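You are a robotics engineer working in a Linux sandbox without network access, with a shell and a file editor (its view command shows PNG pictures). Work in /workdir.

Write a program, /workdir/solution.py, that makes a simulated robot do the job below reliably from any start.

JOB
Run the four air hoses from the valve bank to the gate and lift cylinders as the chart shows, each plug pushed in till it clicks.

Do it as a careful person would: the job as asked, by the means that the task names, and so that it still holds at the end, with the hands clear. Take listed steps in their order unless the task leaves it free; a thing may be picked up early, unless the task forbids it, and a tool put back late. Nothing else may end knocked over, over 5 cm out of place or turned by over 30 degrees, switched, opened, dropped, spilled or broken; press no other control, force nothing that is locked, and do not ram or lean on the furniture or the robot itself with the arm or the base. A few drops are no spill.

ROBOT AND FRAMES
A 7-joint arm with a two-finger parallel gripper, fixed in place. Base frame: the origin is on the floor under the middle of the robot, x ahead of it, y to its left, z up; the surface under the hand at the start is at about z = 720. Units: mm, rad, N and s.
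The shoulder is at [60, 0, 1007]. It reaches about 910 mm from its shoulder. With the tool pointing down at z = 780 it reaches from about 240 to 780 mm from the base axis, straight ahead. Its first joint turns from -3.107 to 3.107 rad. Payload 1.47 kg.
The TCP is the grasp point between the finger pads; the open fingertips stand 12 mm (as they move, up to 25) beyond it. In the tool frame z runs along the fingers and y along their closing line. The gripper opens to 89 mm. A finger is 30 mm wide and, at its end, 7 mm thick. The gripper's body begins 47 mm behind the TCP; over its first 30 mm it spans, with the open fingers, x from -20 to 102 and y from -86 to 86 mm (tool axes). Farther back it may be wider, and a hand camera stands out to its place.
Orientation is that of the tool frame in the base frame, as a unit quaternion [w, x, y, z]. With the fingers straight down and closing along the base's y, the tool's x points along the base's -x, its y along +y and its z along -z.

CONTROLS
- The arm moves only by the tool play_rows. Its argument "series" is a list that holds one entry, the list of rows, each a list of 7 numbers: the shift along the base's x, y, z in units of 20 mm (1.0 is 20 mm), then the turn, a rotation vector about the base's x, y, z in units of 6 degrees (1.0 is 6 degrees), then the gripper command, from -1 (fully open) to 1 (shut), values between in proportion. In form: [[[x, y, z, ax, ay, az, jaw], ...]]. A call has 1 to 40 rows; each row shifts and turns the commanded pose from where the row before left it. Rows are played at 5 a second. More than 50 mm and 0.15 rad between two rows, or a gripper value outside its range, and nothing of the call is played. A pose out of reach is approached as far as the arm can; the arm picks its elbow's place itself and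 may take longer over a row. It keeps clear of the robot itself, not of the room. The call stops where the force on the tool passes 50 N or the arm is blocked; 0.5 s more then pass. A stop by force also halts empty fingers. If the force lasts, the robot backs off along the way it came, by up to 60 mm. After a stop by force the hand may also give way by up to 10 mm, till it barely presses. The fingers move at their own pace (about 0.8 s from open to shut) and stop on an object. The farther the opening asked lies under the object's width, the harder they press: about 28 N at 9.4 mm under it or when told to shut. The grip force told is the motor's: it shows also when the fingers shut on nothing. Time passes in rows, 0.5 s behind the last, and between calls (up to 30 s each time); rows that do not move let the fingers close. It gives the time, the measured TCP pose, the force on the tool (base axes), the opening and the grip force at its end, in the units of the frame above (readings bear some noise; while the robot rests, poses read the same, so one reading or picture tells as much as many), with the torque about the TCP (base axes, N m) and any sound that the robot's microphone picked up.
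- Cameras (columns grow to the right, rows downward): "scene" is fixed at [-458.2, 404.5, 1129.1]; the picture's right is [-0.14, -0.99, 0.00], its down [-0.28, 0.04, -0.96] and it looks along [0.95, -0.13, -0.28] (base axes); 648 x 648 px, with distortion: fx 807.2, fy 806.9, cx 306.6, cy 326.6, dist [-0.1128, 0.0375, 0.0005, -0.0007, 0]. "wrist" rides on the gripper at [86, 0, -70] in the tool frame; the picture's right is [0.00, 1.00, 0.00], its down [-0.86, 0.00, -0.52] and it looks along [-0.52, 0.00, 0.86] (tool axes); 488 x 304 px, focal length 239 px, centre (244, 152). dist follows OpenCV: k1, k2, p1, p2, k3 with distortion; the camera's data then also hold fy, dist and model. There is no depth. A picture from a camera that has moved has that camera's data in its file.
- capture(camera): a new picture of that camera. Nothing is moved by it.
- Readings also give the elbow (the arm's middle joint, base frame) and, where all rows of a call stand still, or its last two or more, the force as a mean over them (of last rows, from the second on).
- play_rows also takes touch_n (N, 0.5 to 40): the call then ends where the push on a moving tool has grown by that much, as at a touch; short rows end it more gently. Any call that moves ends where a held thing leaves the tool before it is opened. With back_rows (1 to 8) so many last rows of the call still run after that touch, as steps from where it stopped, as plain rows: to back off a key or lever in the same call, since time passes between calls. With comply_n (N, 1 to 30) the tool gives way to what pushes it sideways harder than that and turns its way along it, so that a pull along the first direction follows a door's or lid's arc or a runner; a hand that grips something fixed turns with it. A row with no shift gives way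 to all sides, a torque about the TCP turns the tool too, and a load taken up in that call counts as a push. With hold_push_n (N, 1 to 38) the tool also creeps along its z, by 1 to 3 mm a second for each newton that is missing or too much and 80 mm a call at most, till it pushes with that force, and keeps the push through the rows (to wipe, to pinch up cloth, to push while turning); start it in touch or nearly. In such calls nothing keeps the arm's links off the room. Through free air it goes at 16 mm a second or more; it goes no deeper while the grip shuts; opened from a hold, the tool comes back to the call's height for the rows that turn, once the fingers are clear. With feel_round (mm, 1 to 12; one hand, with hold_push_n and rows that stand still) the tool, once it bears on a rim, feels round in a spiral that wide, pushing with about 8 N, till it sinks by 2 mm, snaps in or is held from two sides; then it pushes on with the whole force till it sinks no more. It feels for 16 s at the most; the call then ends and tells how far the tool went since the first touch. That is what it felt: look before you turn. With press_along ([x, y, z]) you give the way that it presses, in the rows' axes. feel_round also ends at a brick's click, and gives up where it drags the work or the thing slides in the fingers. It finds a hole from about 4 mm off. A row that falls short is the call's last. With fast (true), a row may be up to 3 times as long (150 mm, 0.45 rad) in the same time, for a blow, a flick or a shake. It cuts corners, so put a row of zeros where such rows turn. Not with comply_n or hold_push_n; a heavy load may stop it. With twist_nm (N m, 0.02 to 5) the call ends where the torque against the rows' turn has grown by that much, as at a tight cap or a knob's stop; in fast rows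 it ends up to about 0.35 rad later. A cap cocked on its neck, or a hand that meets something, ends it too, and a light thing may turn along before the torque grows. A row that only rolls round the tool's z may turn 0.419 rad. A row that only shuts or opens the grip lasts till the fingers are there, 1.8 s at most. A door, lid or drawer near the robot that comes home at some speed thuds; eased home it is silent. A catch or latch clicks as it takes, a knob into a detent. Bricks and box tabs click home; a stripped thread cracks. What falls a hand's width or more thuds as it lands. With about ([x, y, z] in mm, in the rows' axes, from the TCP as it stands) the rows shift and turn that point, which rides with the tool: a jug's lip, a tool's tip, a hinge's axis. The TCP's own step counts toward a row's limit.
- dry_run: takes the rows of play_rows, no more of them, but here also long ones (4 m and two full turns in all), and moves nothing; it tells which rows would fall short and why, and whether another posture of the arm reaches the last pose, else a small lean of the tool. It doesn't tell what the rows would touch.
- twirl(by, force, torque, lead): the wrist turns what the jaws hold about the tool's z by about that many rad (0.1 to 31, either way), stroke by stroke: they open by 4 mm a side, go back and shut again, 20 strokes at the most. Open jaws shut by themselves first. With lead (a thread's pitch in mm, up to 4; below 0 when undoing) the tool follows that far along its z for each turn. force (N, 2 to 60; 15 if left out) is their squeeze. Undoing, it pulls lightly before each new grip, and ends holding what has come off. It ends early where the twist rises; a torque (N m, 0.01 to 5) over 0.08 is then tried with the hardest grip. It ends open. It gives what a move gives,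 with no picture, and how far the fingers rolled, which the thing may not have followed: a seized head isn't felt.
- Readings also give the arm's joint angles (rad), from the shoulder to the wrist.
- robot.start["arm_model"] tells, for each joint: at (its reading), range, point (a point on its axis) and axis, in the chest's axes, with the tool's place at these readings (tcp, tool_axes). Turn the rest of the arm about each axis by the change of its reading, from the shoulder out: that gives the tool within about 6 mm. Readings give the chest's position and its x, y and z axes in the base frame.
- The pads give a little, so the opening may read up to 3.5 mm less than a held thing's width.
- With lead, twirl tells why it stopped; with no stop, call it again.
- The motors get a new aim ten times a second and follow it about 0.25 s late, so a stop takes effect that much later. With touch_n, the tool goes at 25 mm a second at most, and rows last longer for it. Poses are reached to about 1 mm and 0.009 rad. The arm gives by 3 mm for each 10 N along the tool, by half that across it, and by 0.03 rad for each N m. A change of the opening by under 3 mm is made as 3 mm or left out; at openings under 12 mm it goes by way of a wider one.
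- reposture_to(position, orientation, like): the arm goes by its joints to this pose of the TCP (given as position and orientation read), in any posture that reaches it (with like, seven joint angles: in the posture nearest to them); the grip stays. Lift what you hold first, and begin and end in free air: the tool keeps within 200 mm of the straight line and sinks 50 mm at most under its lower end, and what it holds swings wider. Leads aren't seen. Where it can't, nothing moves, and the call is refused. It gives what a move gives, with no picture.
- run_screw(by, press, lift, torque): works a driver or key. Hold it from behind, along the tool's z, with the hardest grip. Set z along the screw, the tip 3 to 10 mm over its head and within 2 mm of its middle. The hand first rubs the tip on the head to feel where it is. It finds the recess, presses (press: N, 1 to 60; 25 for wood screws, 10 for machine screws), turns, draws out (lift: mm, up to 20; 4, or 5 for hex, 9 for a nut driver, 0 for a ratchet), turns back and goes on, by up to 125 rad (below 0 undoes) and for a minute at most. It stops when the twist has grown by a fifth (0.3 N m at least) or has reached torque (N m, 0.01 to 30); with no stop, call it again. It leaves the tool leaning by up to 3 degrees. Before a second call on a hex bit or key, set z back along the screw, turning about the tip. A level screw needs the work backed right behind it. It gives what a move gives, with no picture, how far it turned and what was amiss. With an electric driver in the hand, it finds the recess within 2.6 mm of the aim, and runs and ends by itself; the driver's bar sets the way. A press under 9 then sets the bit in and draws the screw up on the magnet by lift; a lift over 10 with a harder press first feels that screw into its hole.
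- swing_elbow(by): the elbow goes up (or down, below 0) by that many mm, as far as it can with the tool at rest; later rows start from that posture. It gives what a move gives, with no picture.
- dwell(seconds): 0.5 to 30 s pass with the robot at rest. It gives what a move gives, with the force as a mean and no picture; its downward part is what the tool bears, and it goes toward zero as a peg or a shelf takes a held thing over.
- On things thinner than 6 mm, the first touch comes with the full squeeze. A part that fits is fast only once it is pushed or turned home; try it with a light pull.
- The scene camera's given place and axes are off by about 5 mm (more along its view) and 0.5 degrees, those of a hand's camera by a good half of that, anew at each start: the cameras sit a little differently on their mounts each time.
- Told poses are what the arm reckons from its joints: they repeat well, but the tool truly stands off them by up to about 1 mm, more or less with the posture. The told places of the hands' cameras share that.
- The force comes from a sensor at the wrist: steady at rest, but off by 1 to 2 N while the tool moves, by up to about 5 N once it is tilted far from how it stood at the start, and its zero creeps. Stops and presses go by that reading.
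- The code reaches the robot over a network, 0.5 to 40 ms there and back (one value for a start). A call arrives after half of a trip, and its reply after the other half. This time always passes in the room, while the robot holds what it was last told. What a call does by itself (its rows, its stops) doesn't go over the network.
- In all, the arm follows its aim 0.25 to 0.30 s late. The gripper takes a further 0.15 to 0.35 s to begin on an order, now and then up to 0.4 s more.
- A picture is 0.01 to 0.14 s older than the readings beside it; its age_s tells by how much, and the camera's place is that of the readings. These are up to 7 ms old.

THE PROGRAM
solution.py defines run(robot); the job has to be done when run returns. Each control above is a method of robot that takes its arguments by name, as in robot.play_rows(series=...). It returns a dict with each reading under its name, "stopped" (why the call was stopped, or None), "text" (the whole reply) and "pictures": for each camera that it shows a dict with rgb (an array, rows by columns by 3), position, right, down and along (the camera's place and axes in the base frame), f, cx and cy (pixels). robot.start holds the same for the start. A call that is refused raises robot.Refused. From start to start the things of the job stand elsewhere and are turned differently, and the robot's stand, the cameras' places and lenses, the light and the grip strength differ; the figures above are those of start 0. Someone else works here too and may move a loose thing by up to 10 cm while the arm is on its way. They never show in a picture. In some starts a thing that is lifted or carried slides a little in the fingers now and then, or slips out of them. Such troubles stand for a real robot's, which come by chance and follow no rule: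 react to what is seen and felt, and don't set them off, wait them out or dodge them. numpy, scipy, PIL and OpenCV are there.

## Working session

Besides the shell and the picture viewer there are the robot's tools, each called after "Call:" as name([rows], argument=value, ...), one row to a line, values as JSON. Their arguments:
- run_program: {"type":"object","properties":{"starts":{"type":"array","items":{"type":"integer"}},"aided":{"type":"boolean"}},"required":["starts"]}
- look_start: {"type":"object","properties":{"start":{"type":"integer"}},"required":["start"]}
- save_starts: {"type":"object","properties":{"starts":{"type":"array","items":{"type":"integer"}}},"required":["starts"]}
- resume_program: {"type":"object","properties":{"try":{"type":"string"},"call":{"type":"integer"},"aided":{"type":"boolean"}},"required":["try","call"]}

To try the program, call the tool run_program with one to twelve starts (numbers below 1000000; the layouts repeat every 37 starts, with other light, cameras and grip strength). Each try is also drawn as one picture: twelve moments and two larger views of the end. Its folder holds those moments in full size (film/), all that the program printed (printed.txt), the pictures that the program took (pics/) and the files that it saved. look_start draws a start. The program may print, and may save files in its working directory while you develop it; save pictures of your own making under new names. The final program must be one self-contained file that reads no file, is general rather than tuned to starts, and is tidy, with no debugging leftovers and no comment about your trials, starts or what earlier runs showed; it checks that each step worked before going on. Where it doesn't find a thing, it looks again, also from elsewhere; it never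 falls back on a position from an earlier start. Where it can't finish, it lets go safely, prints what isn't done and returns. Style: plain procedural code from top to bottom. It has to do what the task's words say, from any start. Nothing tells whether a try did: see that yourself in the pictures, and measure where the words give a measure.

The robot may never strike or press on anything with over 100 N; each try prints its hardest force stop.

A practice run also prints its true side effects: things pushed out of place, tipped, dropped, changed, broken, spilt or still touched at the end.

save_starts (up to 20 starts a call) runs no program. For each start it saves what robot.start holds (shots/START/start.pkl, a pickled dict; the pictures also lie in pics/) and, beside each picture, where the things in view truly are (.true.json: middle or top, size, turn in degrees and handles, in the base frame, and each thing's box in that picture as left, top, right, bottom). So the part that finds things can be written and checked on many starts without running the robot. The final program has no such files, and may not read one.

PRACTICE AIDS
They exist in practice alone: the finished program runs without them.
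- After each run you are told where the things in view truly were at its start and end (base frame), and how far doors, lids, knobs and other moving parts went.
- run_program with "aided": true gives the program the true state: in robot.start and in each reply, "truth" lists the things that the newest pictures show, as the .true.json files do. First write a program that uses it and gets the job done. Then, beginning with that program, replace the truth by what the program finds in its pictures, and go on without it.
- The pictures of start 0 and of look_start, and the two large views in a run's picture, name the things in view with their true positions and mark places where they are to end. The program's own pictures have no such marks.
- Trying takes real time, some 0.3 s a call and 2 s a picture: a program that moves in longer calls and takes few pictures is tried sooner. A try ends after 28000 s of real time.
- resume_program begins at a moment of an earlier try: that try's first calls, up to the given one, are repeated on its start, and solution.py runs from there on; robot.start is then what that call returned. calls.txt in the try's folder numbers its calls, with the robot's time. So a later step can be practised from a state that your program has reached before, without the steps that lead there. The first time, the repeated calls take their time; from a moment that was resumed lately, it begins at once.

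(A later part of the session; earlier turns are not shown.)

View /tmp/a.png

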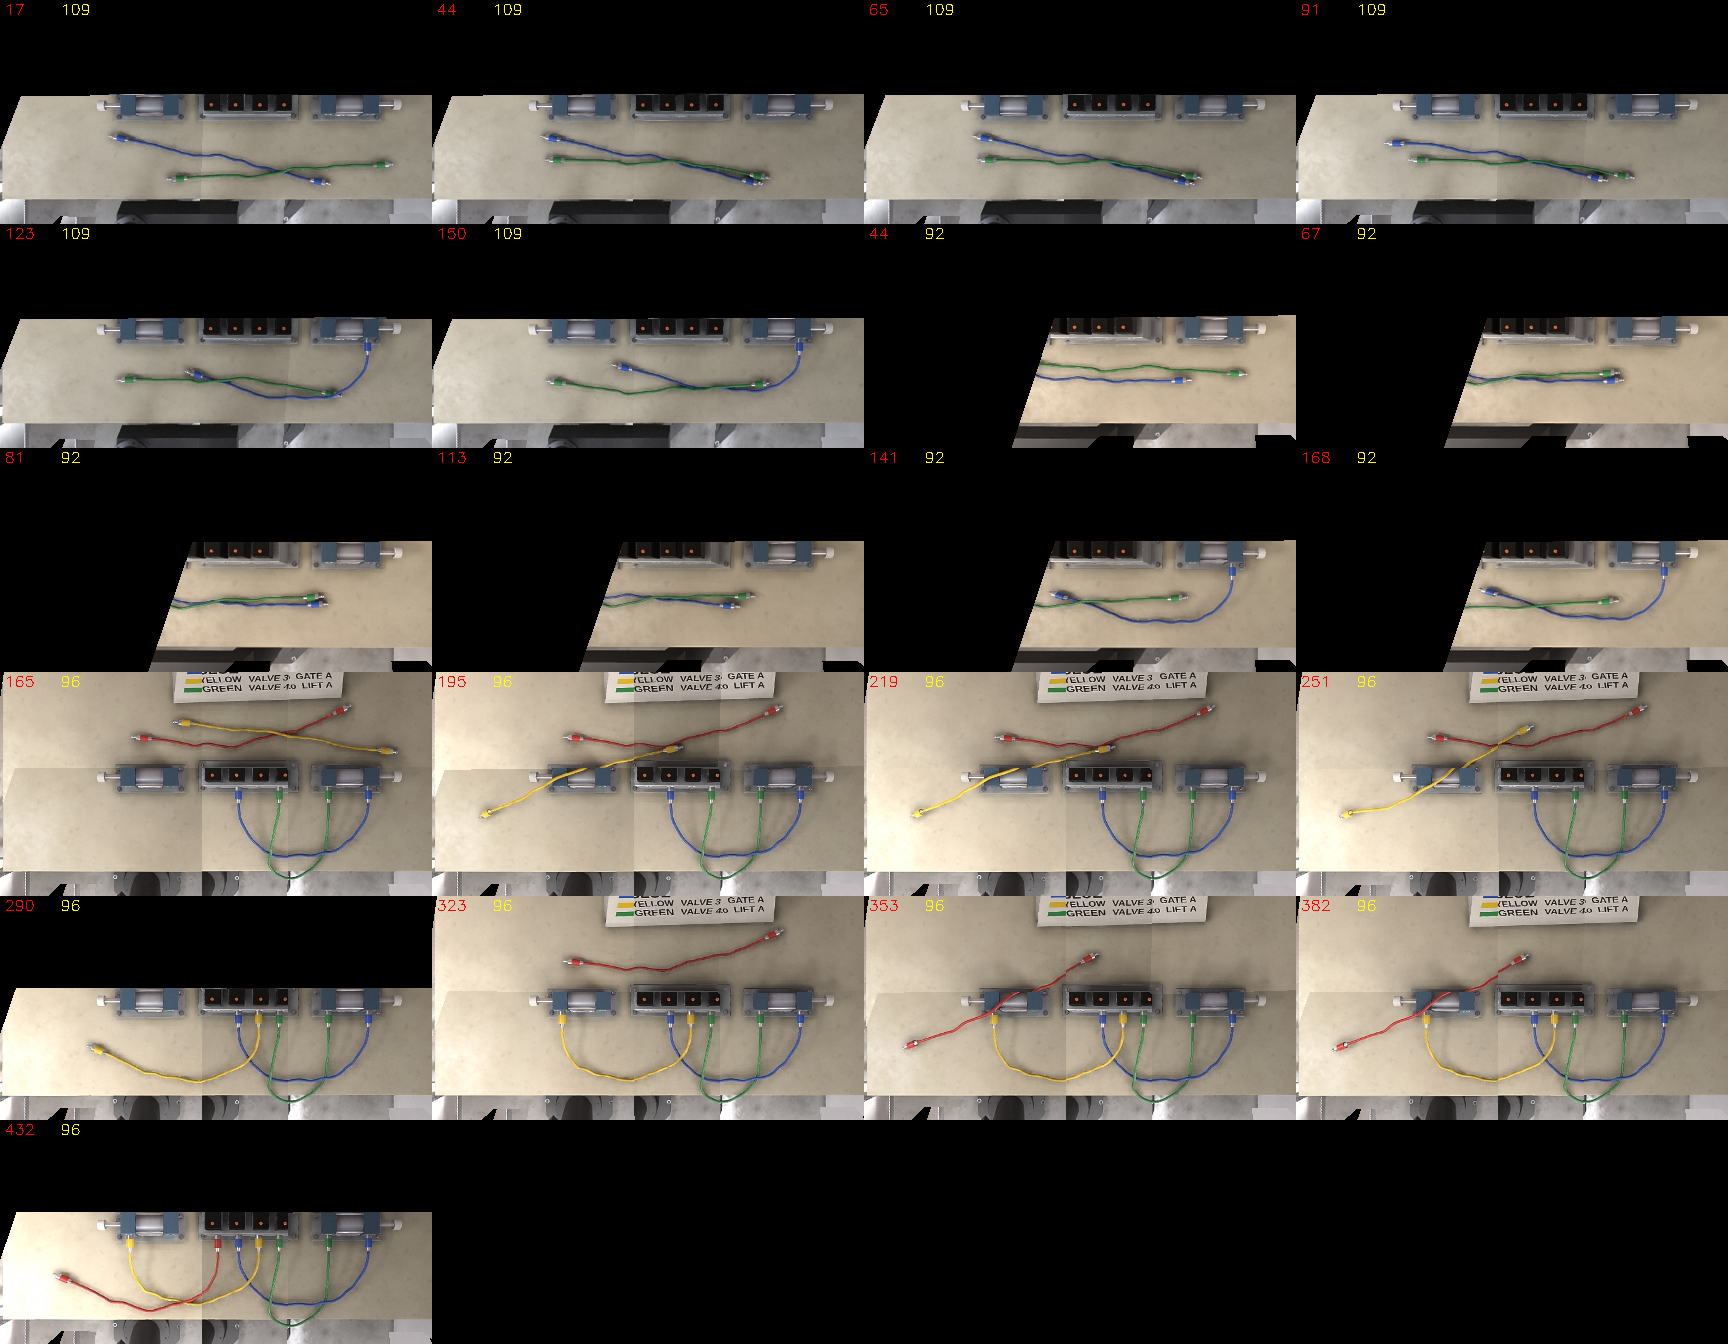

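```bash
cd /workdir && wc -l src/*.py && cat src/a_head.py src/b_motion.py
```

```text
  168 src/a_head.py
  208 src/b_motion.py
  156 src/c_fixtures.py
  197 src/d_plugs.py
  191 src/e_grasp.py
  207 src/f_carry.py
  190 src/g_main.py
   31 src/z_debug.py
   16 src/z_test1.py
   18 src/z_test2.py
   27 src/z_test3.py
 1409 total
"""Runs the four air hoses from the valve bank to the gate and lift cylinders.

The program finds the row of fixtures, calibrates the hand camera on it, and then, plug
by plug, looks, picks, pushes the plug in till it clicks and tries it with a light pull.

Row frame: the origin lies on the bench under the middle of the valve bank's front face;
u runs along the row towards the lift cylinder, n into the ports and z up. Units: mm, rad, N.
"""
import itertools

import cv2
import numpy as np
from scipy import ndimage
from scipy.optimize import least_squares
from scipy.sparse.csgraph import connected_components
from scipy.spatial import cKDTree
from scipy.spatial.transform import Rotation

# The chart: each hose with its valve port and its cylinder port.
CHART = {
    "red": ("valve 1", "gate B"),
    "blue": ("valve 2", "lift B"),
    "yellow": ("valve 3", "gate A"),
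    "green": ("valve 4", "lift A"),
}

# The fixtures, in the row frame.
BENCH_Z = 720.0
PORT_Z = 42.0
PORT_U = {
    "gate A": -290.0, "gate B": -200.0,
    "valve 1": -69.0, "valve 2": -23.0, "valve 3": 23.0, "valve 4": 69.0,
    "lift A": 200.0, "lift B": 290.0,
}
BUTTONS = np.array([[u, 18.3, 101.5] for u in (-69.0, -23.0, 23.0, 69.0)])
BODIES = np.array([  # from u, to u, from n, to n, top
    [-125, 125, -11, 61, 4], [-97, 97, 0, 50, 70], [-84, 84, 6, 46, 102],
    [156, 334, -12, 62, 4], [184, 216, 0, 50, 70], [216, 274, 2, 48, 66], [274, 306, 0, 50, 70], [306, 364, 12, 38, 55],
    [-334, -156, -12, 62, 4], [-216, -184, 0, 50, 70], [-274, -216, 2, 48, 66], [-306, -274, 0, 50, 70],
    [-364, -306, 12, 38, 55],
], float)

# The hoses. A plug's centre is the middle of its coloured sleeve; its axis points to its tip.
HUES = {"red": (0.92, 0.06), "blue": (-0.38, 0.68), "yellow": (0.13, -1.0), "green": (-0.70, -0.38)}
HOSE_RADIUS = 3.0
HOSE_LENGTH = 502.0
PLUG_RADIUS = 8.0
PLUG_NOSE = 32.0
SEATED_DEPTH = 18.3
HOME_TOLERANCE = 2.8
FRONT_LANE = -95.0
REAR_LANE = 160.0

# Where (u, n) a hose's left plug waits while its right plug is put in: about a hose's length from that port.
WAITING_PLACE = {"red": (-490.0, -80.0), "blue": (-207.0, -66.0), "yellow": (-474.0, -60.0), "green": (-345.0, -85.0)}

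# The robot.
SHOULDER = np.array([60.0, 0.0, 1007.0])
CAMERA_IN_TOOL = np.array([86.0, 0.0, -70.0])
UPPER_ARM = 298.0
FOREARM = 351.0
MAST_BEARING = 1.72
FULL_OPENING = 89.0
PICK_OPENING = 22.0
FINGERTIP = 24.5
DEEPEST, FIRM, SHALLOWEST = 7.0, 2.8, 1.3  # how far the fingertips reach past a plug's axis
UP = np.array([0.0, 0.0, 1.0])

# What the program has learned in this run.
state = {}


class Trouble(Exception):
    """A step did not work."""


# ---------------------------------------------------------------- frames and cameras

def wrap(angle):
    return (angle + np.pi) % (2 * np.pi) - np.pi


def unit(vector):
    return vector / np.linalg.norm(vector, axis=-1, keepdims=True)


def heading(vector):
    return np.arctan2(vector[1], vector[0])


def level(angle):
    return np.array([np.cos(angle), np.sin(angle), 0.0])


def turn_matrix(rotation_vector):
    return Rotation.from_rotvec(rotation_vector).as_matrix()


def turn_vector(matrix):
    return Rotation.from_matrix(matrix).as_rotvec()


def tool_axes(yaw, lean=0.0, roll=0.0):
    """Fingers down and the camera towards yaw; lean lifts the camera, roll lifts a finger."""
    x = level(yaw)
    upright = np.column_stack([x, np.cross(-UP, x), -UP])
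    return upright @ turn_matrix([0.0, lean, 0.0]) @ turn_matrix([roll, 0.0, 0.0])


def row_to_base(points, row=None):
    x, y, inward = state["row"] if row is None else row
    axes = np.array([level(inward - np.pi / 2), level(inward), UP])
    return np.asarray(points, float) @ axes + [x, y, BENCH_Z]


def base_to_row(points):
    x, y, inward = state["row"]
    axes = np.array([level(inward - np.pi / 2), level(inward), UP])
    return (np.asarray(points, float) - [x, y, BENCH_Z]) @ axes.T


def remounted(camera, mount):
    """The camera's data, corrected by a shift and a turn in its own axes."""
    axes = np.column_stack([camera["right"], camera["down"], camera["along"]])
    right, down, along = (axes @ turn_matrix(mount[3:])).T
    return dict(camera, position=camera["position"] + axes @ mount[:3], right=right, down=down, along=along)


def project(camera, points):
    offset = np.asarray(points, float) - camera["position"]
    depth = np.maximum(offset @ camera["along"], 1e-3)
    x = offset @ camera["right"] / depth
    y = offset @ camera["down"] / depth
    return np.stack([x * camera["f"] + camera["cx"], y * camera["f"] + camera["cy"]], -1)


def pixel_rays(camera, pixels):
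    pixels = np.asarray(pixels, float).reshape(-1, 2)
    if "dist" in camera:
        lens = np.array([[camera["f"], 0, camera["cx"]], [0, camera["fy"], camera["cy"]], [0, 0, 1.0]])
        flat = cv2.undistortPoints(pixels[:, None], lens, np.asarray(camera["dist"], float))[:, 0]
    else:
        flat = (pixels - [camera["cx"], camera["cy"]]) / camera["f"]
    return unit(flat[:, :1] * camera["right"] + flat[:, 1:] * camera["down"] + camera["along"])


def pixels_at_height(camera, pixels, z):
    rays = pixel_rays(camera, pixels)
    reach = (z - camera["position"][2]) / np.minimum(rays[:, 2], -1e-3)
    return camera["position"] + rays * reach[:, None]


def sample(image, pixels):
    """The image's values at pixel places of any shape; zero outside the picture."""
    places = [pixels[..., 1], pixels[..., 0]]
    return ndimage.map_coordinates(image, places, order=1, output=float)


def in_clear_view(pixels, margin=6):
    """Whether hand-camera pixels lie in the picture and beside the open fingers."""
    column, row = pixels[..., 0], pixels[..., 1]
    inside = (column > margin) & (column < 487 - margin) & (row > margin) & (row < 303 - margin)
    aside = np.abs(column - 244)
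    finger = (row > 187 - margin) & (aside > 82 - margin + np.maximum(row - 240, 0) * 0.6)
    finger &= aside < 128 + margin + (row - 187) * 0.95
    return inside & ~finger


# ---------------------------------------------------------------- moving the arm

def note_reading(reply):
    w, x, y, z = reply["orientation"]
    state["position"] = np.array(reply["position"], float)
    state["axes"] = Rotation.from_quat([x, y, z, w]).as_matrix()
    state["reading"] = reply
    return reply


def jaw_command(opening):
    return float(np.clip(1 - 2 * opening / FULL_OPENING, -1, 1))


def make_row(shift=(0, 0, 0), turn=(0, 0, 0)):
    return [*(float(v) / 20 for v in shift), *(float(np.degrees(v)) / 6 for v in turn), state["jaw"]]


def play(robot, rows, **options):
    """Plays any number of rows, up to the first call that is stopped."""
    for first in range(0, len(rows), 40):
        reply = note_reading(robot.play_rows(series=[rows[first:first + 40]], **options))
        if reply["stopped"]:
            break
    return reply


def set_opening(robot, opening):
    state["jaw"] = jaw_command(opening)
    return play(robot, [make_row()] * 3)


def bearing(position):
    return heading(position - SHOULDER)


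def feasible_yaw(position, yaw):
    """The nearest yaw that the wrist's stop allows at that place."""
    return bearing(position) - np.clip(wrap(bearing(position) - yaw), -2.98, 2.98)


def reach_margin(position, axes):
    """About how far the pose is from stretching the arm, folding it, or leaning it back onto the mast."""
    flange = position - 247.0 * axes[:, 2] - SHOULDER
    wrist = flange - 76.0 * unit(flange - (flange @ axes[:, 2]) * axes[:, 2])
    distance = np.linalg.norm(wrist)
    fold = np.arccos(np.clip((UPPER_ARM ** 2 + distance ** 2 - FOREARM ** 2) / (2 * UPPER_ARM * distance), -1, 1))
    lean = np.arctan2(wrist @ level(bearing(position)), wrist[2]) - fold
    return min(638.0 - distance, distance - 135.0, 200.0 * (lean + 0.35))


def within_reach(pivot, position, axes, margin=15.0):
    """The pose, tilted about the pivot towards or away from the shoulder no more than the reach asks."""
    hinge = np.cross(level(bearing(pivot)), UP)
    best = None
    for tilt in sorted(np.arange(-45, 73) * 0.02, key=abs):
        turn = turn_matrix(hinge * tilt)
        pose = pivot + turn @ (position - pivot), turn @ axes
        if best is None or reach_margin(*pose) > reach_margin(*best):
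            best = pose
        if reach_margin(*best) > margin:
            break
    return best


def yaw_and_tilt(axes):
    """Splits the tool's axes into a yaw with the fingers down and a tilt about a level axis."""
    hinge = np.cross(-UP, axes[:, 2])
    angle = np.arctan2(np.linalg.norm(hinge), -axes[2, 2])
    tilt = hinge / max(np.linalg.norm(hinge), 1e-9) * angle
    return heading((turn_matrix(-tilt) @ axes)[:, 0]), tilt


def rows_through(poses, step):
    """Rows from the present pose through the given ones; the wrist never turns across its stop."""
    position, axes = state["position"], state["axes"]
    yaw, tilt = yaw_and_tilt(axes)
    wrist = state["reading"]["joint angles"][6]
    yaw = bearing(position) - wrist - wrap(bearing(position) - yaw - wrist)
    rows = []
    for goal, goal_axes in poses:
        goal_yaw, goal_tilt = yaw_and_tilt(goal_axes)
        goal_yaw = bearing(goal) - wrap(bearing(goal) - goal_yaw)
        if abs(wrap(goal_yaw - yaw)) < 0.2:
            goal_yaw = yaw + wrap(goal_yaw - yaw)
        turning = np.hypot(goal_yaw - yaw, 1.2 * np.linalg.norm(goal_tilt - tilt))
        count = int(max(1, np.ceil(np.linalg.norm(goal - position) / step), np.ceil(turning / 0.13)))
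        start = position
        berth = min(np.hypot(*(start - SHOULDER)[:2]), np.hypot(*(goal - SHOULDER)[:2]), 380.0)
        for share in np.arange(1, count + 1) / count:
            point = start + share * (goal - start)
            point = point + level(bearing(point)) * max(0.0, berth - np.hypot(*(point - SHOULDER)[:2]))
            now = turn_matrix(tilt + share * (goal_tilt - tilt)) @ tool_axes(yaw + share * (goal_yaw - yaw))
            rows.append(make_row(point - position, turn_vector(now @ axes.T)))
            position, axes = point, now
        yaw, tilt = goal_yaw, goal_tilt
    return rows


def move_through(robot, poses, step=36.0, **options):
    """Moves through the poses; raises Trouble if the tool does not get to the last."""
    goal, goal_axes = poses[-1]
    reply = play(robot, rows_through(poses, step), **options)
    missing = np.linalg.norm(state["position"] - goal)
    askew = np.linalg.norm(turn_vector(state["axes"] @ goal_axes.T))
    if missing > 6 or askew > 0.06:
        raise Trouble(f"the hand fell {missing:.0f} mm short ({reply['stopped'] or 'out of reach'})")
    return reply


def move_to(robot, position, axes=None, **options):
    return move_through(robot, [(position, state["axes"] if axes is None else axes)], **options)


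def settle_at(robot, position, axes, tolerance=0.45):
    """Moves to a pose and takes out what is left of the servo's error."""
    for _ in range(4):
        move_to(robot, position, axes)
        if np.linalg.norm(state["position"] - position) < tolerance:
            break


def rise_to(robot, height):
    if state["position"][2] < BENCH_Z + height - 2:
        play(robot, rows_through([(np.array([*state["position"][:2], BENCH_Z + height]), state["axes"])], 30.0))


def posture_suits(position):
    """Whether the elbow is up, or, for a place near the robot's mast, swung away from the mast."""
    joints = state["reading"]["joint angles"]
    low, high = (0.25, 1.6) if bearing(position) > MAST_BEARING - 0.35 else (-0.8, 0.9)
    return low < joints[2] < high and joints[1] > -0.9


def reset_posture(robot, position, axes):
    """Goes to a free place above the bench and takes a posture there that suits the given pose."""
    angle = min(bearing(position), MAST_BEARING - 0.2)
    way = SHOULDER * [1, 1, 0] + 520.0 * level(angle) + (BENCH_Z + 250.0) * UP
    yaw = feasible_yaw(way, yaw_and_tilt(axes)[0])
    play(robot, rows_through([(way, tool_axes(yaw))], 36.0))
    rise_to(robot, 200.0)
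    swivel = 0.7 if bearing(position) > MAST_BEARING - 0.35 else 0.0
    like = [angle - 0.75 * swivel, 0.3, swivel, 1.6, -0.2 * swivel, 1.3, wrap(angle - yaw)]
    x, y, z, w = Rotation.from_matrix(tool_axes(yaw)).as_quat()
    try:
        note_reading(robot.reposture_to(position=[float(v) for v in way], orientation=[float(v) for v in (w, x, y, z)],
                                        like=[float(v) for v in like]))
    except robot.Refused as refusal:
        print(refusal)
    log("   reset", np.round(like, 1), np.round(state["reading"]["joint angles"], 1))  # DEBUG


def travel_to(robot, position, axes):
    """Takes the empty hand to a pose above the fixtures, or as near to it as it gets."""
    rise_to(robot, 130.0)
    for attempt in range(2):
        if attempt or not posture_suits(position):
            reset_posture(robot, position, axes)
        poses = [(position, axes)]
        if position[2] < BENCH_Z + 125.0:
            poses.insert(0, (np.array([*position[:2], BENCH_Z + 140.0]), axes))
        play(robot, rows_through(poses, 36.0))
        if np.linalg.norm(state["position"] - position) < 25:
            break
        log("   short", base_to_row(position) if "row" in state else position, np.linalg.norm(state["position"] - position).round(), np.round(state["reading"]["joint angles"], 1), state["reading"]["stopped"])  # DEBUG


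def hand_outline(opening):
    """Points on the outside of the fingers, the gripper and its camera, in the tool frame."""
    points = [(x, y, -56.0) for x in range(35, 110, 10) for y in (-18, 0, 18)]
    for z in np.arange(FINGERTIP, -80, -3.75):
        wide = opening / 2 + np.interp(-z, [-18, -17, 12, 22, 32, 42], [7, 13.5, 13.5, 23, 35, 51])
        deep = np.interp(-z, [40, 47, 55], [15, 22, 32])
        points += [(x * deep, y * wide, z) for x in (-1, 0, 1) for y in (-1, -0.5, 0, 0.5, 1)]
    return np.array(points)


def fixture_distance(points):
    """How near the nearest of the points comes to a fixture."""
    u, n, z = base_to_row(points).T[..., None]
    left, right, front, back, top = BODIES.T
    gaps = np.maximum([np.maximum(left - u, u - right), np.maximum(front - n, n - back), z - top], 0)
    return np.linalg.norm(gaps, axis=0).min()


def hand_clearance(position, axes, opening=PICK_OPENING):
    return fixture_distance(position + hand_outline(opening) @ axes.T)


def take_picture(robot):
    raw = robot.capture(camera="wrist")["pictures"]["wrist"]
    return remounted(raw, state["mount"])


def look_at(robot, target, distance, axes, slant):
    """A picture with the target at that distance from the camera, slant off the fingers' direction."""
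    sight = np.array([-np.sin(slant), 0.0, np.cos(slant)])
    position, axes = within_reach(target, target - axes @ (CAMERA_IN_TOOL + distance * sight), axes)
    while "row" in state and hand_clearance(position, axes, FULL_OPENING) < 12:
        position = position + 5 * UP
    travel_to(robot, position, axes)
    return take_picture(robot)


def look_down_on(robot, target, height, yaw, lean=0.25):
    return look_at(robot, target, height, tool_axes(yaw, lean), lean)
```

```bash
cd /workdir && cat src/c_fixtures.py
```

```text
# ---------------------------------------------------------------- finding the fixtures

def orange_spots(rgb):
    """Pixel places of small orange spots on a dark ground: the buttons of the valves."""
    image = cv2.GaussianBlur(rgb.astype(np.float32), (0, 0), 0.7)
    red, green, blue = cv2.split(image)
    glow = red - blue
    peaks = (glow == ndimage.maximum_filter(glow, 7)) & (glow > 14) & (red > 1.12 * green) & (green > blue)
    ground = np.percentile(red, 70)
    circle = np.column_stack([np.cos(np.arange(12) * np.pi / 6), np.sin(np.arange(12) * np.pi / 6)])
    spots = []
    for row, column in np.argwhere(peaks):
        for radius in (3.5, 5.5, 8.0):
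            ring = np.array([column, row]) + radius * circle
            if sample(glow, ring).max() < 0.55 * glow[row, column] and np.median(sample(red, ring)) < 0.5 * ground:
                spots.append((column, row))
                break
    return np.array(spots, float).reshape(-1, 2)


def row_from_buttons(camera):
    """The row's place (x, y, inward heading) from four buttons in line, or None."""
    spots = orange_spots(camera["rgb"])
    if len(spots) < 4:
        return None
    points = pixels_at_height(camera, spots, BENCH_Z + BUTTONS[0, 2])
    tree = cKDTree(points)
    span = BUTTONS[-1, 0] - BUTTONS[0, 0]
    best, found = 9.0, None
    for first, last in itertools.combinations(points, 2):
        stretch = abs(np.linalg.norm(last - first) - span)
        gaps, _ = tree.query([first + (last - first) / 3, last - (last - first) / 3])
        error = gaps.max() + 0.3 * stretch
        middle = (first + last) / 2
        if error < best and np.hypot(*middle[:2]) < 1000:
            inward = unit(np.cross(UP, last - first))
            inward *= np.sign(inward @ middle)
            origin = middle - inward * BUTTONS[0, 1]
            best, found = error, np.array([origin[0], origin[1], heading(inward)])
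    return found


def find_row(robot):
    """Finds the valve bank roughly: in the first pictures, else by looking round."""
    found = [row_from_buttons(camera) for camera in robot.start["pictures"].values()]
    found = [row for row in found if row is not None]
    first = bearing(state["position"])
    guesses = [row_to_base(BUTTONS.mean(0), row) for row in found]
    for radius in (480.0, 600.0):
        for swing in (0.0, -0.6, 0.6, -1.2, 1.2):
            angle = np.clip(first + swing, -1.1, 1.6)
            guesses.append(SHOULDER + radius * level(angle) + UP * (BENCH_Z + BUTTONS[0, 2] - SHOULDER[2]))
    for guess in guesses:
        camera = look_at(robot, guess, 300.0, tool_axes(bearing(guess), 0.3), 0.35)
        row = row_from_buttons(camera)
        if row is not None:
            state["row"] = row
            return camera
    raise Trouble("the valve bank was not found")


def find_disc(camera, centre, normal, kind, search):
    """Pixel place of a port (dark) or button (orange) near where it is expected, or None."""
    sight = camera["position"] - centre
    if unit(sight) @ normal < 0.33 or np.linalg.norm(sight) > 380 or not in_clear_view(project(camera, centre), 10):
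        return None
    first = level(state["row"][2] - np.pi / 2)
    second = np.cross(normal, first)
    b, a = np.mgrid[-16:16.1:0.25, -16:16.1:0.25]
    pixels = project(camera, centre + a[..., None] * first + b[..., None] * second)
    rgb = camera["rgb"].astype(float)
    if kind == "button":
        patch = sample(rgb[..., 0] - rgb[..., 2], pixels)
    else:
        patch = -60 * np.log(sample(rgb[..., 1] + rgb[..., 2], pixels) + 30)
    blob = ndimage.gaussian_filter(patch, 7) - ndimage.gaussian_filter(patch, 14)
    peak = np.unravel_index(np.where(np.hypot(a, b) < search, blob, -np.inf).argmax(), blob.shape)
    spot = np.array([a[peak], b[peak]])
    for _ in range(3):
        radius = np.hypot(a - spot[0], b - spot[1])
        ground, core = np.median(patch[(radius > 5.5) & (radius < 7)]), np.median(patch[radius < 1.5])
        if core - ground < 8:
            return None
        weight = np.clip(2 * (patch - ground) / (core - ground) - 0.5, 0, 1) * (radius < 5.5)
        spot = np.array([np.average(a, weights=weight), np.average(b, weights=weight)])
    if not 4.5 < np.sqrt(weight.sum() / np.pi) / 2 < 9.5:
        return None
    return project(camera, centre + spot[0] * first + spot[1] * second)


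def landmarks(row, shifts):
    """Ports, then buttons, in the base frame; shifts moves each cylinder along u and n."""
    ports = np.array([[u, 0.0, PORT_Z] for u in PORT_U.values()])
    ports[:2, :2] += shifts[:2]
    ports[-2:, :2] += shifts[2:]
    return row_to_base(np.vstack([ports, BUTTONS]), row)


def fit_fixtures(cameras):
    """Fits the row's place and the camera's mount to the ports and buttons in the pictures."""
    values = np.concatenate([state["row"], np.zeros(10)])
    spread = np.array([3.0] * 4 + [2.5] * 3 + [0.006] * 3)
    for search, trusted in ((9.0, "button"), (7.0, "both"), (4.0, "both")):
        points = landmarks(values[:3], values[3:7])
        seen = []
        for index, camera in enumerate(cameras):
            for k, point in enumerate(points):
                kind, normal = ("port", -level(values[2])) if k < len(PORT_U) else ("button", UP)
                if trusted in (kind, "both"):
                    pixel = find_disc(remounted(camera, values[7:]), point, normal, kind, search)
                    if pixel is not None:
                        seen.append((index, k, pixel))
        if len(seen) < 4:
            return False

        def misfit(trial):
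            places = landmarks(trial[:3], trial[3:7])
            fixed = [remounted(camera, trial[7:]) for camera in cameras]
            errors = [project(fixed[index], places[k]) - pixel for index, k, pixel in seen]
            return np.concatenate([np.ravel(errors) / 0.6, trial[3:] / spread])

        fit = least_squares(misfit, values, loss="soft_l1", x_scale=np.concatenate([[2, 2, 0.01], spread]))
        values = fit.x
        state["row"] = values[:3]
    good = np.hypot(*fit.fun[:2 * len(seen)].reshape(-1, 2).T) < 2.5
    confirmed = {k for (_, k, _), ok in zip(seen, good) if ok}
    log("fit", len(seen), good.sum(), sorted(confirmed), np.round(values[:10], 1), np.degrees(values[10:]).round(2), np.sqrt(np.mean(fit.fun[:2 * len(seen)] ** 2)) * .6)  # DEBUG
    state["mount"] = values[7:]
    state["ports"] = dict(zip(PORT_U, landmarks(values[:3], values[3:7])))
    return all(confirmed & group for group in ({0, 1}, {2, 3, 4, 5}, {6, 7}))


def look_at_ports(robot, u, aside=0.0):
    """A picture of the front face at u, from the robot's side."""
    target = row_to_base([u, 0.0, PORT_Z])
    facing = state["row"][2] + np.pi + aside
    wrist = np.clip(wrap(bearing(target) - facing), -2.55, 2.55)
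    return look_at(robot, target, 205.0, tool_axes(bearing(target) - wrist, -0.25), 0.47)


def survey_fixtures(robot):
    """Finds the ports to about a millimetre, and how the hand camera sits on its mount."""
    cameras = [find_row(robot)]
    buttons = row_to_base(BUTTONS.mean(0))
    for wrist in (-1.3, 0.6):
        cameras.append(look_at(robot, buttons, 185.0, tool_axes(bearing(buttons) - wrist), 0.5))
        closer = row_from_buttons(cameras[-1])
        state["row"] = state["row"] if closer is None else closer
    for aside in (0.0, 0.45, -0.45):
        cameras += [look_at_ports(robot, u, aside) for u in (245.0, 0.0, -245.0)]
        if fit_fixtures(cameras):
            return
        state["mount"] = np.zeros(6)
    raise Trouble("the ports were not found")
```

```bash
cd /workdir && cat src/d_plugs.py
```

```text
# ---------------------------------------------------------------- finding plugs and hoses

def tints(rgb):
    logs = np.log(cv2.GaussianBlur(rgb.astype(np.float32), (0, 0), 0.5) + 10)
    return np.stack([logs[..., 0] - logs[..., 1], logs[..., 2] - logs[..., 1]], -1)


def learn_bench_tint(cameras):
    """The bench's colour in this light; the hoses' colours are taken relative to it."""
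    u, n = np.mgrid[-450:451:10, -170:171:10]
    points = row_to_base(np.stack([u, n, 0 * u], -1)[np.abs(n - 25) > 75])
    values = []
    for camera in cameras:
        pixels = project(camera, points)
        column, row = pixels[in_clear_view(pixels)].round().astype(int).T
        values.append(tints(camera["rgb"])[row, column])
    state["bench tint"] = np.median(np.vstack(values), axis=0)


def colour_share(camera, colour):
    """For each pixel, from 0 to 1, how much of it has that hose's colour."""
    if colour not in camera:
        tint = tints(camera["rgb"]) - state["bench tint"]
        hue = np.array(HUES[colour])
        along = tint @ hue / (hue @ hue)
        across = np.abs(tint @ [hue[1], -hue[0]]) / (hue @ hue)
        lit = np.clip((camera["rgb"].max(-1) - 18.0) / 14, 0, 1)
        strength = along - np.maximum(2 * across - 0.45, 0)
        fullest = np.clip(ndimage.maximum_filter(ndimage.gaussian_filter(strength * lit, 1.5), 21), 0.55, 1)
        camera[colour] = np.clip(2 * strength / fullest - 0.5, 0, 1) * lit
    return camera[colour]


def bench_grid(middle, half, step):
    x, y = np.mgrid[-half:half + step:step, -half:half + step:step]
    return np.stack([middle[0] + x, middle[1] + y, np.full(x.shape, middle[2])], -1)


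def open_view(camera):
    """The pixels that show neither the fingers nor the fixtures."""
    if "open view" not in camera:
        row, column = np.indices(camera["rgb"].shape[:2])
        view = in_clear_view(np.stack([column, row], -1), 0).astype(np.uint8)
        for left, right, front, back, top in BODIES[BODIES[:, 4] > 10]:
            corners = row_to_base(list(itertools.product((left, right), (front, back), (0, top))))
            if ((corners - camera["position"]) @ camera["along"]).min() > 5:
                cv2.fillConvexPoly(view, cv2.convexHull(project(camera, corners).round().astype(np.int32)), 0)
        camera["open view"] = view
    return camera["open view"]


def seen_on(camera, points, colour):
    """The colour's share at points in the room; zero where the hand camera doesn't see them."""
    pixels = project(camera, points)
    return sample(colour_share(camera, colour), pixels) * sample(open_view(camera), pixels)


def hose_points(cameras, middle, half, step):
    """For each colour, the places on the bench that its hose covers, each in the steepest view."""
    grid = bench_grid([*middle[:2], BENCH_Z + HOSE_RADIUS + 1], half, step).reshape(-1, 3)
    u, n, _ = base_to_row(grid).T
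    grid = grid[(n > -260) & (n < 250) & (np.abs(u) < 650)]
    slants = [np.hypot(*(grid - camera["position"])[:, :2].T) / (camera["position"][2] - BENCH_Z)
              + 10 * (sample(open_view(camera), project(camera, grid)) < 0.99) for camera in cameras]
    best = np.argmin(slants, axis=0), np.arange(len(grid))
    return {colour: grid[np.array([seen_on(camera, grid, colour) for camera in cameras])[best] > 0.5]
            for colour in CHART}


def pieces_near(colour, other, plugs):
    """In how many pieces a hose is seen where it comes near another."""
    points = state["hoses"][colour]
    points = points[cKDTree(state["hoses"][other]).query(points)[0] < 18]
    for plug in plugs:
        points = points[np.linalg.norm(points - plug["centre"], axis=1) > 17]
    if len(points) == 0:
        return 0
    tree = cKDTree(points)
    _, labels = connected_components(tree.sparse_distance_matrix(tree, 3.0))
    return int(np.sum(np.bincount(labels) > 8))


def lies_under_another(colour, plugs):
    """Whether another loose hose crosses over this one, and so cuts it in two in the pictures."""
    return any(pieces_near(colour, other, plugs) > max(1, pieces_near(other, colour, plugs))
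               for other in CHART if other != colour and open_ports(other))


def plugs_in_picture(camera, colour):
    """Plugs of that colour that lie on the bench: a coloured sleeve with the hose on one side."""
    grid = bench_grid([*camera["position"][:2], BENCH_Z + PLUG_RADIUS], 1.3 * (camera["position"][2] - BENCH_Z), 2.0)
    disc = np.hypot(*np.mgrid[-3:4, -3:4]) < 3.3
    core = ndimage.gaussian_filter(cv2.filter2D(seen_on(camera, grid, colour), -1, disc / disc.sum()), 1.0)
    angles = np.arange(0, 2 * np.pi, np.pi / 36)
    forward = np.array([level(angle) for angle in angles])[:, None]
    sideways = np.cross(UP, forward)
    plugs = []
    for peak in np.argwhere((core == ndimage.maximum_filter(core, 9)) & (core > 0.62)):
        near = np.argwhere(core[max(peak[0] - 5, 0):peak[0] + 6, max(peak[1] - 5, 0):peak[1] + 6] > 0.9 * core[tuple(peak)])
        centre = grid[tuple((near + np.maximum(peak - 5, 0)).T)].mean(0)

        def cover(xs, ys):
            x, y = (values.reshape(-1, 1) for values in np.meshgrid(xs, ys))
            return seen_on(camera, centre + x * forward + y * sideways, colour).mean(1)

        surround = cover([-6, 0, 6], [-16, 16]) + cover([18, 24], [-4, 0, 4])
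        across = np.arange(-12, 13, 3)
        narrows = cover([-14, -18, -22, -26], across) < 0.6 * cover([-4, 0, 4], across)
        stub = cover([-23, -26, -29], [-1, 1])
        score = cover([-8, -4, 0, 4, 8], [-5, 0, 5]) + stub - surround
        best = score.argmax()
        u, n, _ = base_to_row(centre)
        if score[best] > 0.85 and surround[best] < 0.4 and narrows[best] and -280 < n < 285 and abs(u) < 650:
            sight = centre - camera["position"]
            plugs.append(dict(colour=colour, centre=centre, axis=forward[best, 0],
                              quality=score[best] - np.hypot(*sight[:2]) / -sight[2]))
    return plugs


def seated_centre(port):
    return state["ports"][port] - SEATED_DEPTH * level(state["row"][2])


def loose_plugs(cameras):
    """The plugs in the pictures, each once, without those that sit in their ports."""
    found = []
    for camera, colour in itertools.product(cameras, CHART):
        seated = [pixels_at_height(camera, project(camera, seated_centre(port)), BENCH_Z + PLUG_RADIUS)[0]
                  for port in CHART[colour] if port in state["done"]]
        found += [plug for plug in plugs_in_picture(camera, colour)
                  if all(np.linalg.norm(plug["centre"] - place) > 16 for place in seated)]
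    plugs = []
    for plug in sorted(found, key=lambda plug: -plug["quality"]):
        same = [other for other in plugs if other["colour"] == plug["colour"]]
        if len(same) < len(open_ports(plug["colour"])) and plug["quality"] > 0.6:
            if all(np.linalg.norm(other["centre"] - plug["centre"]) > 30 for other in same):
                plugs.append(plug)
    return plugs


def open_ports(colour):
    """The ports that this hose has still to go into, from left to right."""
    return sorted(set(CHART[colour]) - state["done"], key=PORT_U.get)


def cylinder_cover(camera, pixels, centre, axis, span, radii):
    """How much of each pixel a piece of the plug covers."""
    side = unit(np.cross(axis, camera["position"] - centre))
    angles = np.arange(16)[:, None] * np.pi / 8
    rim = np.cos(angles) * side + np.sin(angles) * np.cross(axis, side)
    points = project(camera, np.vstack([centre + x * axis + radius * rim for x, radius in zip(span, radii)]))
    hull = points[cv2.convexHull(points.astype(np.float32), returnPoints=False)[:, 0]]
    edges = np.roll(hull, -1, 0) - hull
    normals = unit(np.column_stack([edges[:, 1], -edges[:, 0]]))
    outside = (pixels @ normals.T - (hull * normals).sum(1)).max(1)
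    return 0.5 - 0.5 * np.tanh(outside / 0.9)


def drawn_plug(camera, pixels, centre, axis):
    """The share of the hose's colour that a plug in that pose gives the pixels."""
    sleeve = cylinder_cover(camera, pixels, centre, axis, (-10, 10), (PLUG_RADIUS, PLUG_RADIUS))
    stub = cylinder_cover(camera, pixels, centre, axis, (-24, -18), (HOSE_RADIUS, HOSE_RADIUS))
    tail = cylinder_cover(camera, pixels, centre, axis, (-18, -10), (3.5, 5.0))
    ahead = (camera["position"] - centre) @ axis
    if ahead < -10:
        return np.maximum(sleeve * (1 - tail), stub)
    collar = cylinder_cover(camera, pixels, centre, axis, (10, 18), (PLUG_RADIUS, PLUG_RADIUS))
    return np.maximum(sleeve * (1 - collar * (ahead > 10)), stub * (1 - tail))


def fit_plug(cameras, plug, freedom):
    """Fits a plug's pose to pictures. freedom: how far it may well be off in x, y, z, yaw and pitch."""
    colour, start = plug["colour"], plug["centre"]
    views = []
    for camera in cameras:
        scale = camera["f"] / ((start - camera["position"]) @ camera["along"])
        middle = project(camera, start - 4 * plug["axis"])
        offsets = np.stack(np.mgrid[-60:61, -60:61], -1).reshape(-1, 2)
        pixels = middle.round() + offsets[np.hypot(*offsets.T) < 27 * scale]
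        pixels = pixels[in_clear_view(pixels, 1)]
        views.append((camera, pixels, sample(colour_share(camera, colour), pixels)))

    def pose(values):
        pitch = np.arcsin(plug["axis"][2]) + values[4]
        return start + values[:3], np.cos(pitch) * level(heading(plug["axis"]) + values[3]) + np.sin(pitch) * UP

    def misfit(values):
        errors = [drawn_plug(camera, pixels, *pose(values)) - seen for camera, pixels, seen in views]
        return np.concatenate(errors + [0.7 * values / freedom])

    values = least_squares(misfit, np.zeros(5), x_scale=[1, 1, 1, 0.05, 0.05], max_nfev=40).x
    centre, axis = pose(values)
    drawn = [drawn_plug(camera, pixels, centre, axis) for camera, pixels, _ in views]
    match = min((shape @ seen) / max(shape @ shape, 1.0) for shape, (_, _, seen) in zip(drawn, views))
    return dict(plug, centre=centre, axis=axis, match=match)
```

```bash
cd /workdir && cat src/e_grasp.py
```

```text
# ---------------------------------------------------------------- picking things up

def count_under_fingers(points, position, yaw, inner, margin):
    """How many of the points lie where the fingers come down, or between them beyond inner."""
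    x, y, _ = np.abs((points - position) @ tool_axes(yaw)).T
    return int(np.sum((x < 15 + margin) & (y > inner) & (y < PICK_OPENING / 2 + 7 + margin)))


def plan_grasp(plug, clutter):
    """The best way to take the plug, or None. Where hoses lie close by, the fingertips stay above them."""
    centre, pitch = plug["centre"], np.arcsin(plug["axis"][2])
    yaw = feasible_yaw(centre, heading(plug["axis"]))
    clutter = clutter[np.linalg.norm(clutter - centre, axis=1) < 60]
    grasps = []
    for lean, roll, shift in itertools.product((np.clip(pitch, -0.35, 0.35), 0.1, 0.3), 0.06 * np.arange(-5, 6),
                                               (0.0, -4.0, -8.0, 4.0, -14.0, 12.0)):
        axes = tool_axes(yaw, lean, roll)
        corner = (PICK_OPENING / 2 + 7) * abs(axes[2, 1]) + 15 * abs(axes[2, 0])
        room = centre[2] - BENCH_Z - 0.7 - corner
        depth = min(DEEPEST, room / -axes[2, 2])
        middle = centre + (shift - 2.0) * axes[:, 0]
        if count_under_fingers(clutter, middle, yaw, PLUG_RADIUS + 3, 0.5) > 2:
            depth = min(depth, max(room - 2 * HOSE_RADIUS, SHALLOWEST))
        position = middle + (depth - FINGERTIP) * axes[:, 2]
        margin = reach_margin(position, axes)
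        cost = (DEEPEST - depth + 0.04 * shift ** 2 + 15 * abs(pitch - lean) + 3 * abs(roll)
                + 0.12 * max(30 - margin, 0))
        if depth >= SHALLOWEST and margin > 4:
            grasps.append(dict(position=position, axes=axes, cost=cost))
    grasps.sort(key=lambda grasp: grasp["cost"])
    return next((grasp for grasp in grasps if hand_clearance(grasp["position"], grasp["axes"]) > 2), None)


def all_points(points_by_colour, plugs=()):
    """The hoses' points together with points on the metal noses of the plugs."""
    noses = [plug["centre"] + x * plug["axis"] + y * np.cross(UP, plug["axis"])
             for plug in plugs for x in range(10, 33, 3) for y in ((-7, 0, 7) if x < 19 else (-3, 3))]
    return np.vstack([*points_by_colour.values(), np.reshape(noses, (-1, 3))])


def look_closely(robot, plug):
    """Measures a plug from aside and from above; returns it with the clutter round it."""
    centre = plug["centre"]
    yaw = feasible_yaw(centre, heading(plug["axis"]))
    side = level(yaw + np.pi / 2)
    nearer = np.hypot(*(centre - SHOULDER)[:2]) > 560 or base_to_row(centre)[1] > 25
    side *= np.sign(side @ (SHOULDER - centre) if nearer else side @ level(state["row"][2]))
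    sights = [centre + np.arange(20, 120, 8)[:, None] * (UP + 0.45 * way + 0.4 * level(yaw)) for way in (side, -side)]
    if fixture_distance(sights[0]) < min(12.0, fixture_distance(sights[1])):
        side = -side
    cameras = [look_at(robot, centre, 235.0, turn_matrix(0.42 * np.cross(UP, side)) @ tool_axes(yaw), 0.37),
               look_at(robot, centre, 215.0, tool_axes(yaw, 0.25), 0.3)]
    near = [other for other in plugs_in_picture(cameras[-1], plug["colour"])
            if np.linalg.norm(other["centre"] - centre) < 45]
    if not near:
        raise Trouble(f"the {plug['colour']} plug is not where it was seen")
    plug = min(near, key=lambda other: np.linalg.norm(other["centre"] - centre))
    plug = fit_plug(cameras, highest_match(cameras, plug), [8, 8, 8, 0.3, 0.2])
    log("close", plug["colour"], base_to_row(plug["centre"]), np.degrees([heading(plug["axis"]) - state["row"][2] + np.pi / 2, np.arcsin(plug["axis"][2])]), round(plug["match"], 2))  # DEBUG
    if plug["centre"][2] < BENCH_Z + PLUG_RADIUS + 1.8:
        flat = dict(plug, centre=np.array([*plug["centre"][:2], BENCH_Z + PLUG_RADIUS]), axis=level(heading(plug["axis"])))
        plug = fit_plug(cameras, flat, [8, 8, 1e-3, 0.3, 1e-5])
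    if plug["match"] < 0.6:
        raise Trouble(f"the {plug['colour']} plug is not seen well")
    return plug, clutter_round(cameras[-1], plug)


def highest_match(cameras, plug):
    """The plug, moved along the last camera's sight to the height at which the first agrees."""
    pixel = project(cameras[-1], plug["centre"])
    places = np.vstack([pixels_at_height(cameras[-1], pixel, BENCH_Z + z) for z in np.arange(PLUG_RADIUS, 70, 2)])
    patch = bench_grid(np.zeros(3), 6.0, 3.0).reshape(-1, 3)
    shares = sample(colour_share(cameras[0], plug["colour"]), project(cameras[0], places[:, None] + patch)).mean(1)
    return dict(plug, centre=places[np.argmax(shares > 0.9 * shares.max() - 1e-6)])


def clutter_round(camera, plug):
    """Points of hoses and other plugs round this plug."""
    points = hose_points([camera], plug["centre"], 60.0, 1.5)
    own = points[plug["colour"]]
    points[plug["colour"]] = own[cylinder_cover(camera, project(camera, own), plug["centre"], plug["axis"], (-13, 13), (11, 11)) < 0.5]
    others = [other for colour in CHART for other in plugs_in_picture(camera, colour)
              if np.linalg.norm(other["centre"] - plug["centre"]) > 12 and other["colour"] != plug["colour"]]
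    return all_points(points, others)


def hover(robot, position, axes):
    """Brings the half-open fingers to just above a grasp."""
    state["jaw"] = jaw_command(PICK_OPENING)
    rise = max(BENCH_Z + 125.0 - position[2], 60.0)
    travel_to(robot, position - rise * axes[:, 2], axes)
    if lower_to(robot, position - 26 * axes[:, 2], axes, 5.0) > 6:
        raise Trouble("something is in the way of the hand")
    settle_at(robot, position - 26 * axes[:, 2], axes, 0.7)


def lower_to(robot, position, axes, step=3.0):
    """Goes the last bit to a pose slowly; stops at a touch. Returns how much of the way is left."""
    for _ in range(4):
        reply = play(robot, rows_through([(position, axes)], step), touch_n=5)
        left = np.linalg.norm(state["position"] - position)
        if left < 5 or "force" in str(reply["stopped"]):
            break
    return left


def close_fingers(robot):
    state["jaw"] = 1.0
    return play(robot, [make_row()] * 4)["width"]


def holds_plug():
    return abs(state["reading"]["width"] - 2 * PLUG_RADIUS) < 1.2


def take_plug(robot, plug, grasp):
    """Comes down on the plug, makes sure that it still lies there, and grips it."""
    position, axes = grasp["position"], grasp["axes"]
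    hover(robot, position, axes)
    camera = take_picture(robot)
    now = fit_plug([camera], plug, [4, 4, 1e-3, 0.15, 1e-5])
    shift = now["centre"] - plug["centre"]
    log("hover", shift @ axes, np.degrees(heading(now["axis"]) - heading(plug["axis"])).round(1), round(now["match"], 2))  # DEBUG
    if now["match"] < 0.45 or np.linalg.norm(shift) > 8:
        raise Trouble(f"the {plug['colour']} plug has moved")
    left = lower_to(robot, position + shift, axes)
    if (now["centre"] - state["position"]) @ state["axes"][:, 2] > FINGERTIP + 0.8:
        raise Trouble(f"something is in the way of the {plug['colour']} plug")
    state["held"] = plug["colour"]
    close_fingers(robot)
    grip = (now["centre"] - state["position"]) @ state["axes"]
    state["grip"] = np.array([grip[0], 0.0, grip[2]])
    state["grip pitch"] = np.arcsin(-now["axis"] @ state["axes"][:, 2])
    log("grip", round(left, 1), grip, state["reading"]["width"], state["reading"]["wrist_force"])  # DEBUG
    if not holds_plug():
        raise Trouble(f"the grip on the {plug['colour']} plug is not clean")


def grip_is_fit():
    """Whether the plug is held well enough to be pushed home; a second plug takes a deeper grip."""
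    ahead, _, down = state["grip"]
    deep = FINGERTIP - down > (FIRM if len(open_ports(state["held"])) == 1 else 0.5)
    return deep and -4 < ahead < 12 and abs(state["grip pitch"]) < 0.3


def take_hose(robot, colour, ends):
    """Pinches a hose where it lies clear on the bench, as near to one of the ends as may be."""
    for closely in (False, True):
        points, others = state["hoses"][colour], other_hoses(colour)
        if closely:
            camera = look_down_on(robot, spot, 220.0, yaw)
            near = hose_points([camera], spot, 70.0, 1.5)
            points, others = near.pop(colour), all_points(near)
            ends = [spot]
        found = None
        distance = [min((np.linalg.norm(point - end) for end in ends), default=0.0) for point in points]
        for index in np.argsort(distance)[::3]:
            piece = points[np.linalg.norm(points - points[index], axis=1) < 22]
            spot = piece.mean(0)
            spread, directions = np.linalg.eigh(np.cov((piece - spot).T, bias=True) + 1e-9 * np.eye(3))
            yaw = heading(directions[:, 2] * np.sign(directions[:, 2] @ level(bearing(spot))))
            position = np.array([*spot[:2], BENCH_Z + FINGERTIP + 0.5])
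            if (spread[2] > 110 and spread[1] < 7 and base_to_row(spot)[1] > -185
                    and reach_margin(position, tool_axes(yaw)) > 4 and hand_clearance(position, tool_axes(yaw)) > 2
                    and count_under_fingers(others, position, yaw, -1.0, 1.5) == 0):
                found = position
                break
        if found is None:
            raise Trouble(f"the {colour} hose lies clear nowhere")
    hover(robot, found, tool_axes(yaw))
    lower_to(robot, found, tool_axes(yaw))
    state.update({"held": colour, "grip": np.array([0.0, 0.0, FINGERTIP - PLUG_RADIUS])})
    if not 2.5 < close_fingers(robot) < 2 * HOSE_RADIUS + 1.5:
        raise Trouble(f"the grip on the {colour} hose is not clean")


def other_hoses(colour):
    return all_points({name: points for name, points in state["hoses"].items() if name != colour})


def let_go(robot):
    """Opens the fingers a little and draws them up clear of the fixtures."""
    if state["jaw"] > jaw_command(PICK_OPENING):
        set_opening(robot, PICK_OPENING + 2)
    state["held"] = None
    if state["position"][2] < BENCH_Z + 110.0:
        play(robot, rows_through([(state["position"] - 40 * state["axes"][:, 2], state["axes"])], 14.0))
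    rise_to(robot, 130.0)
    set_opening(robot, FULL_OPENING)
```

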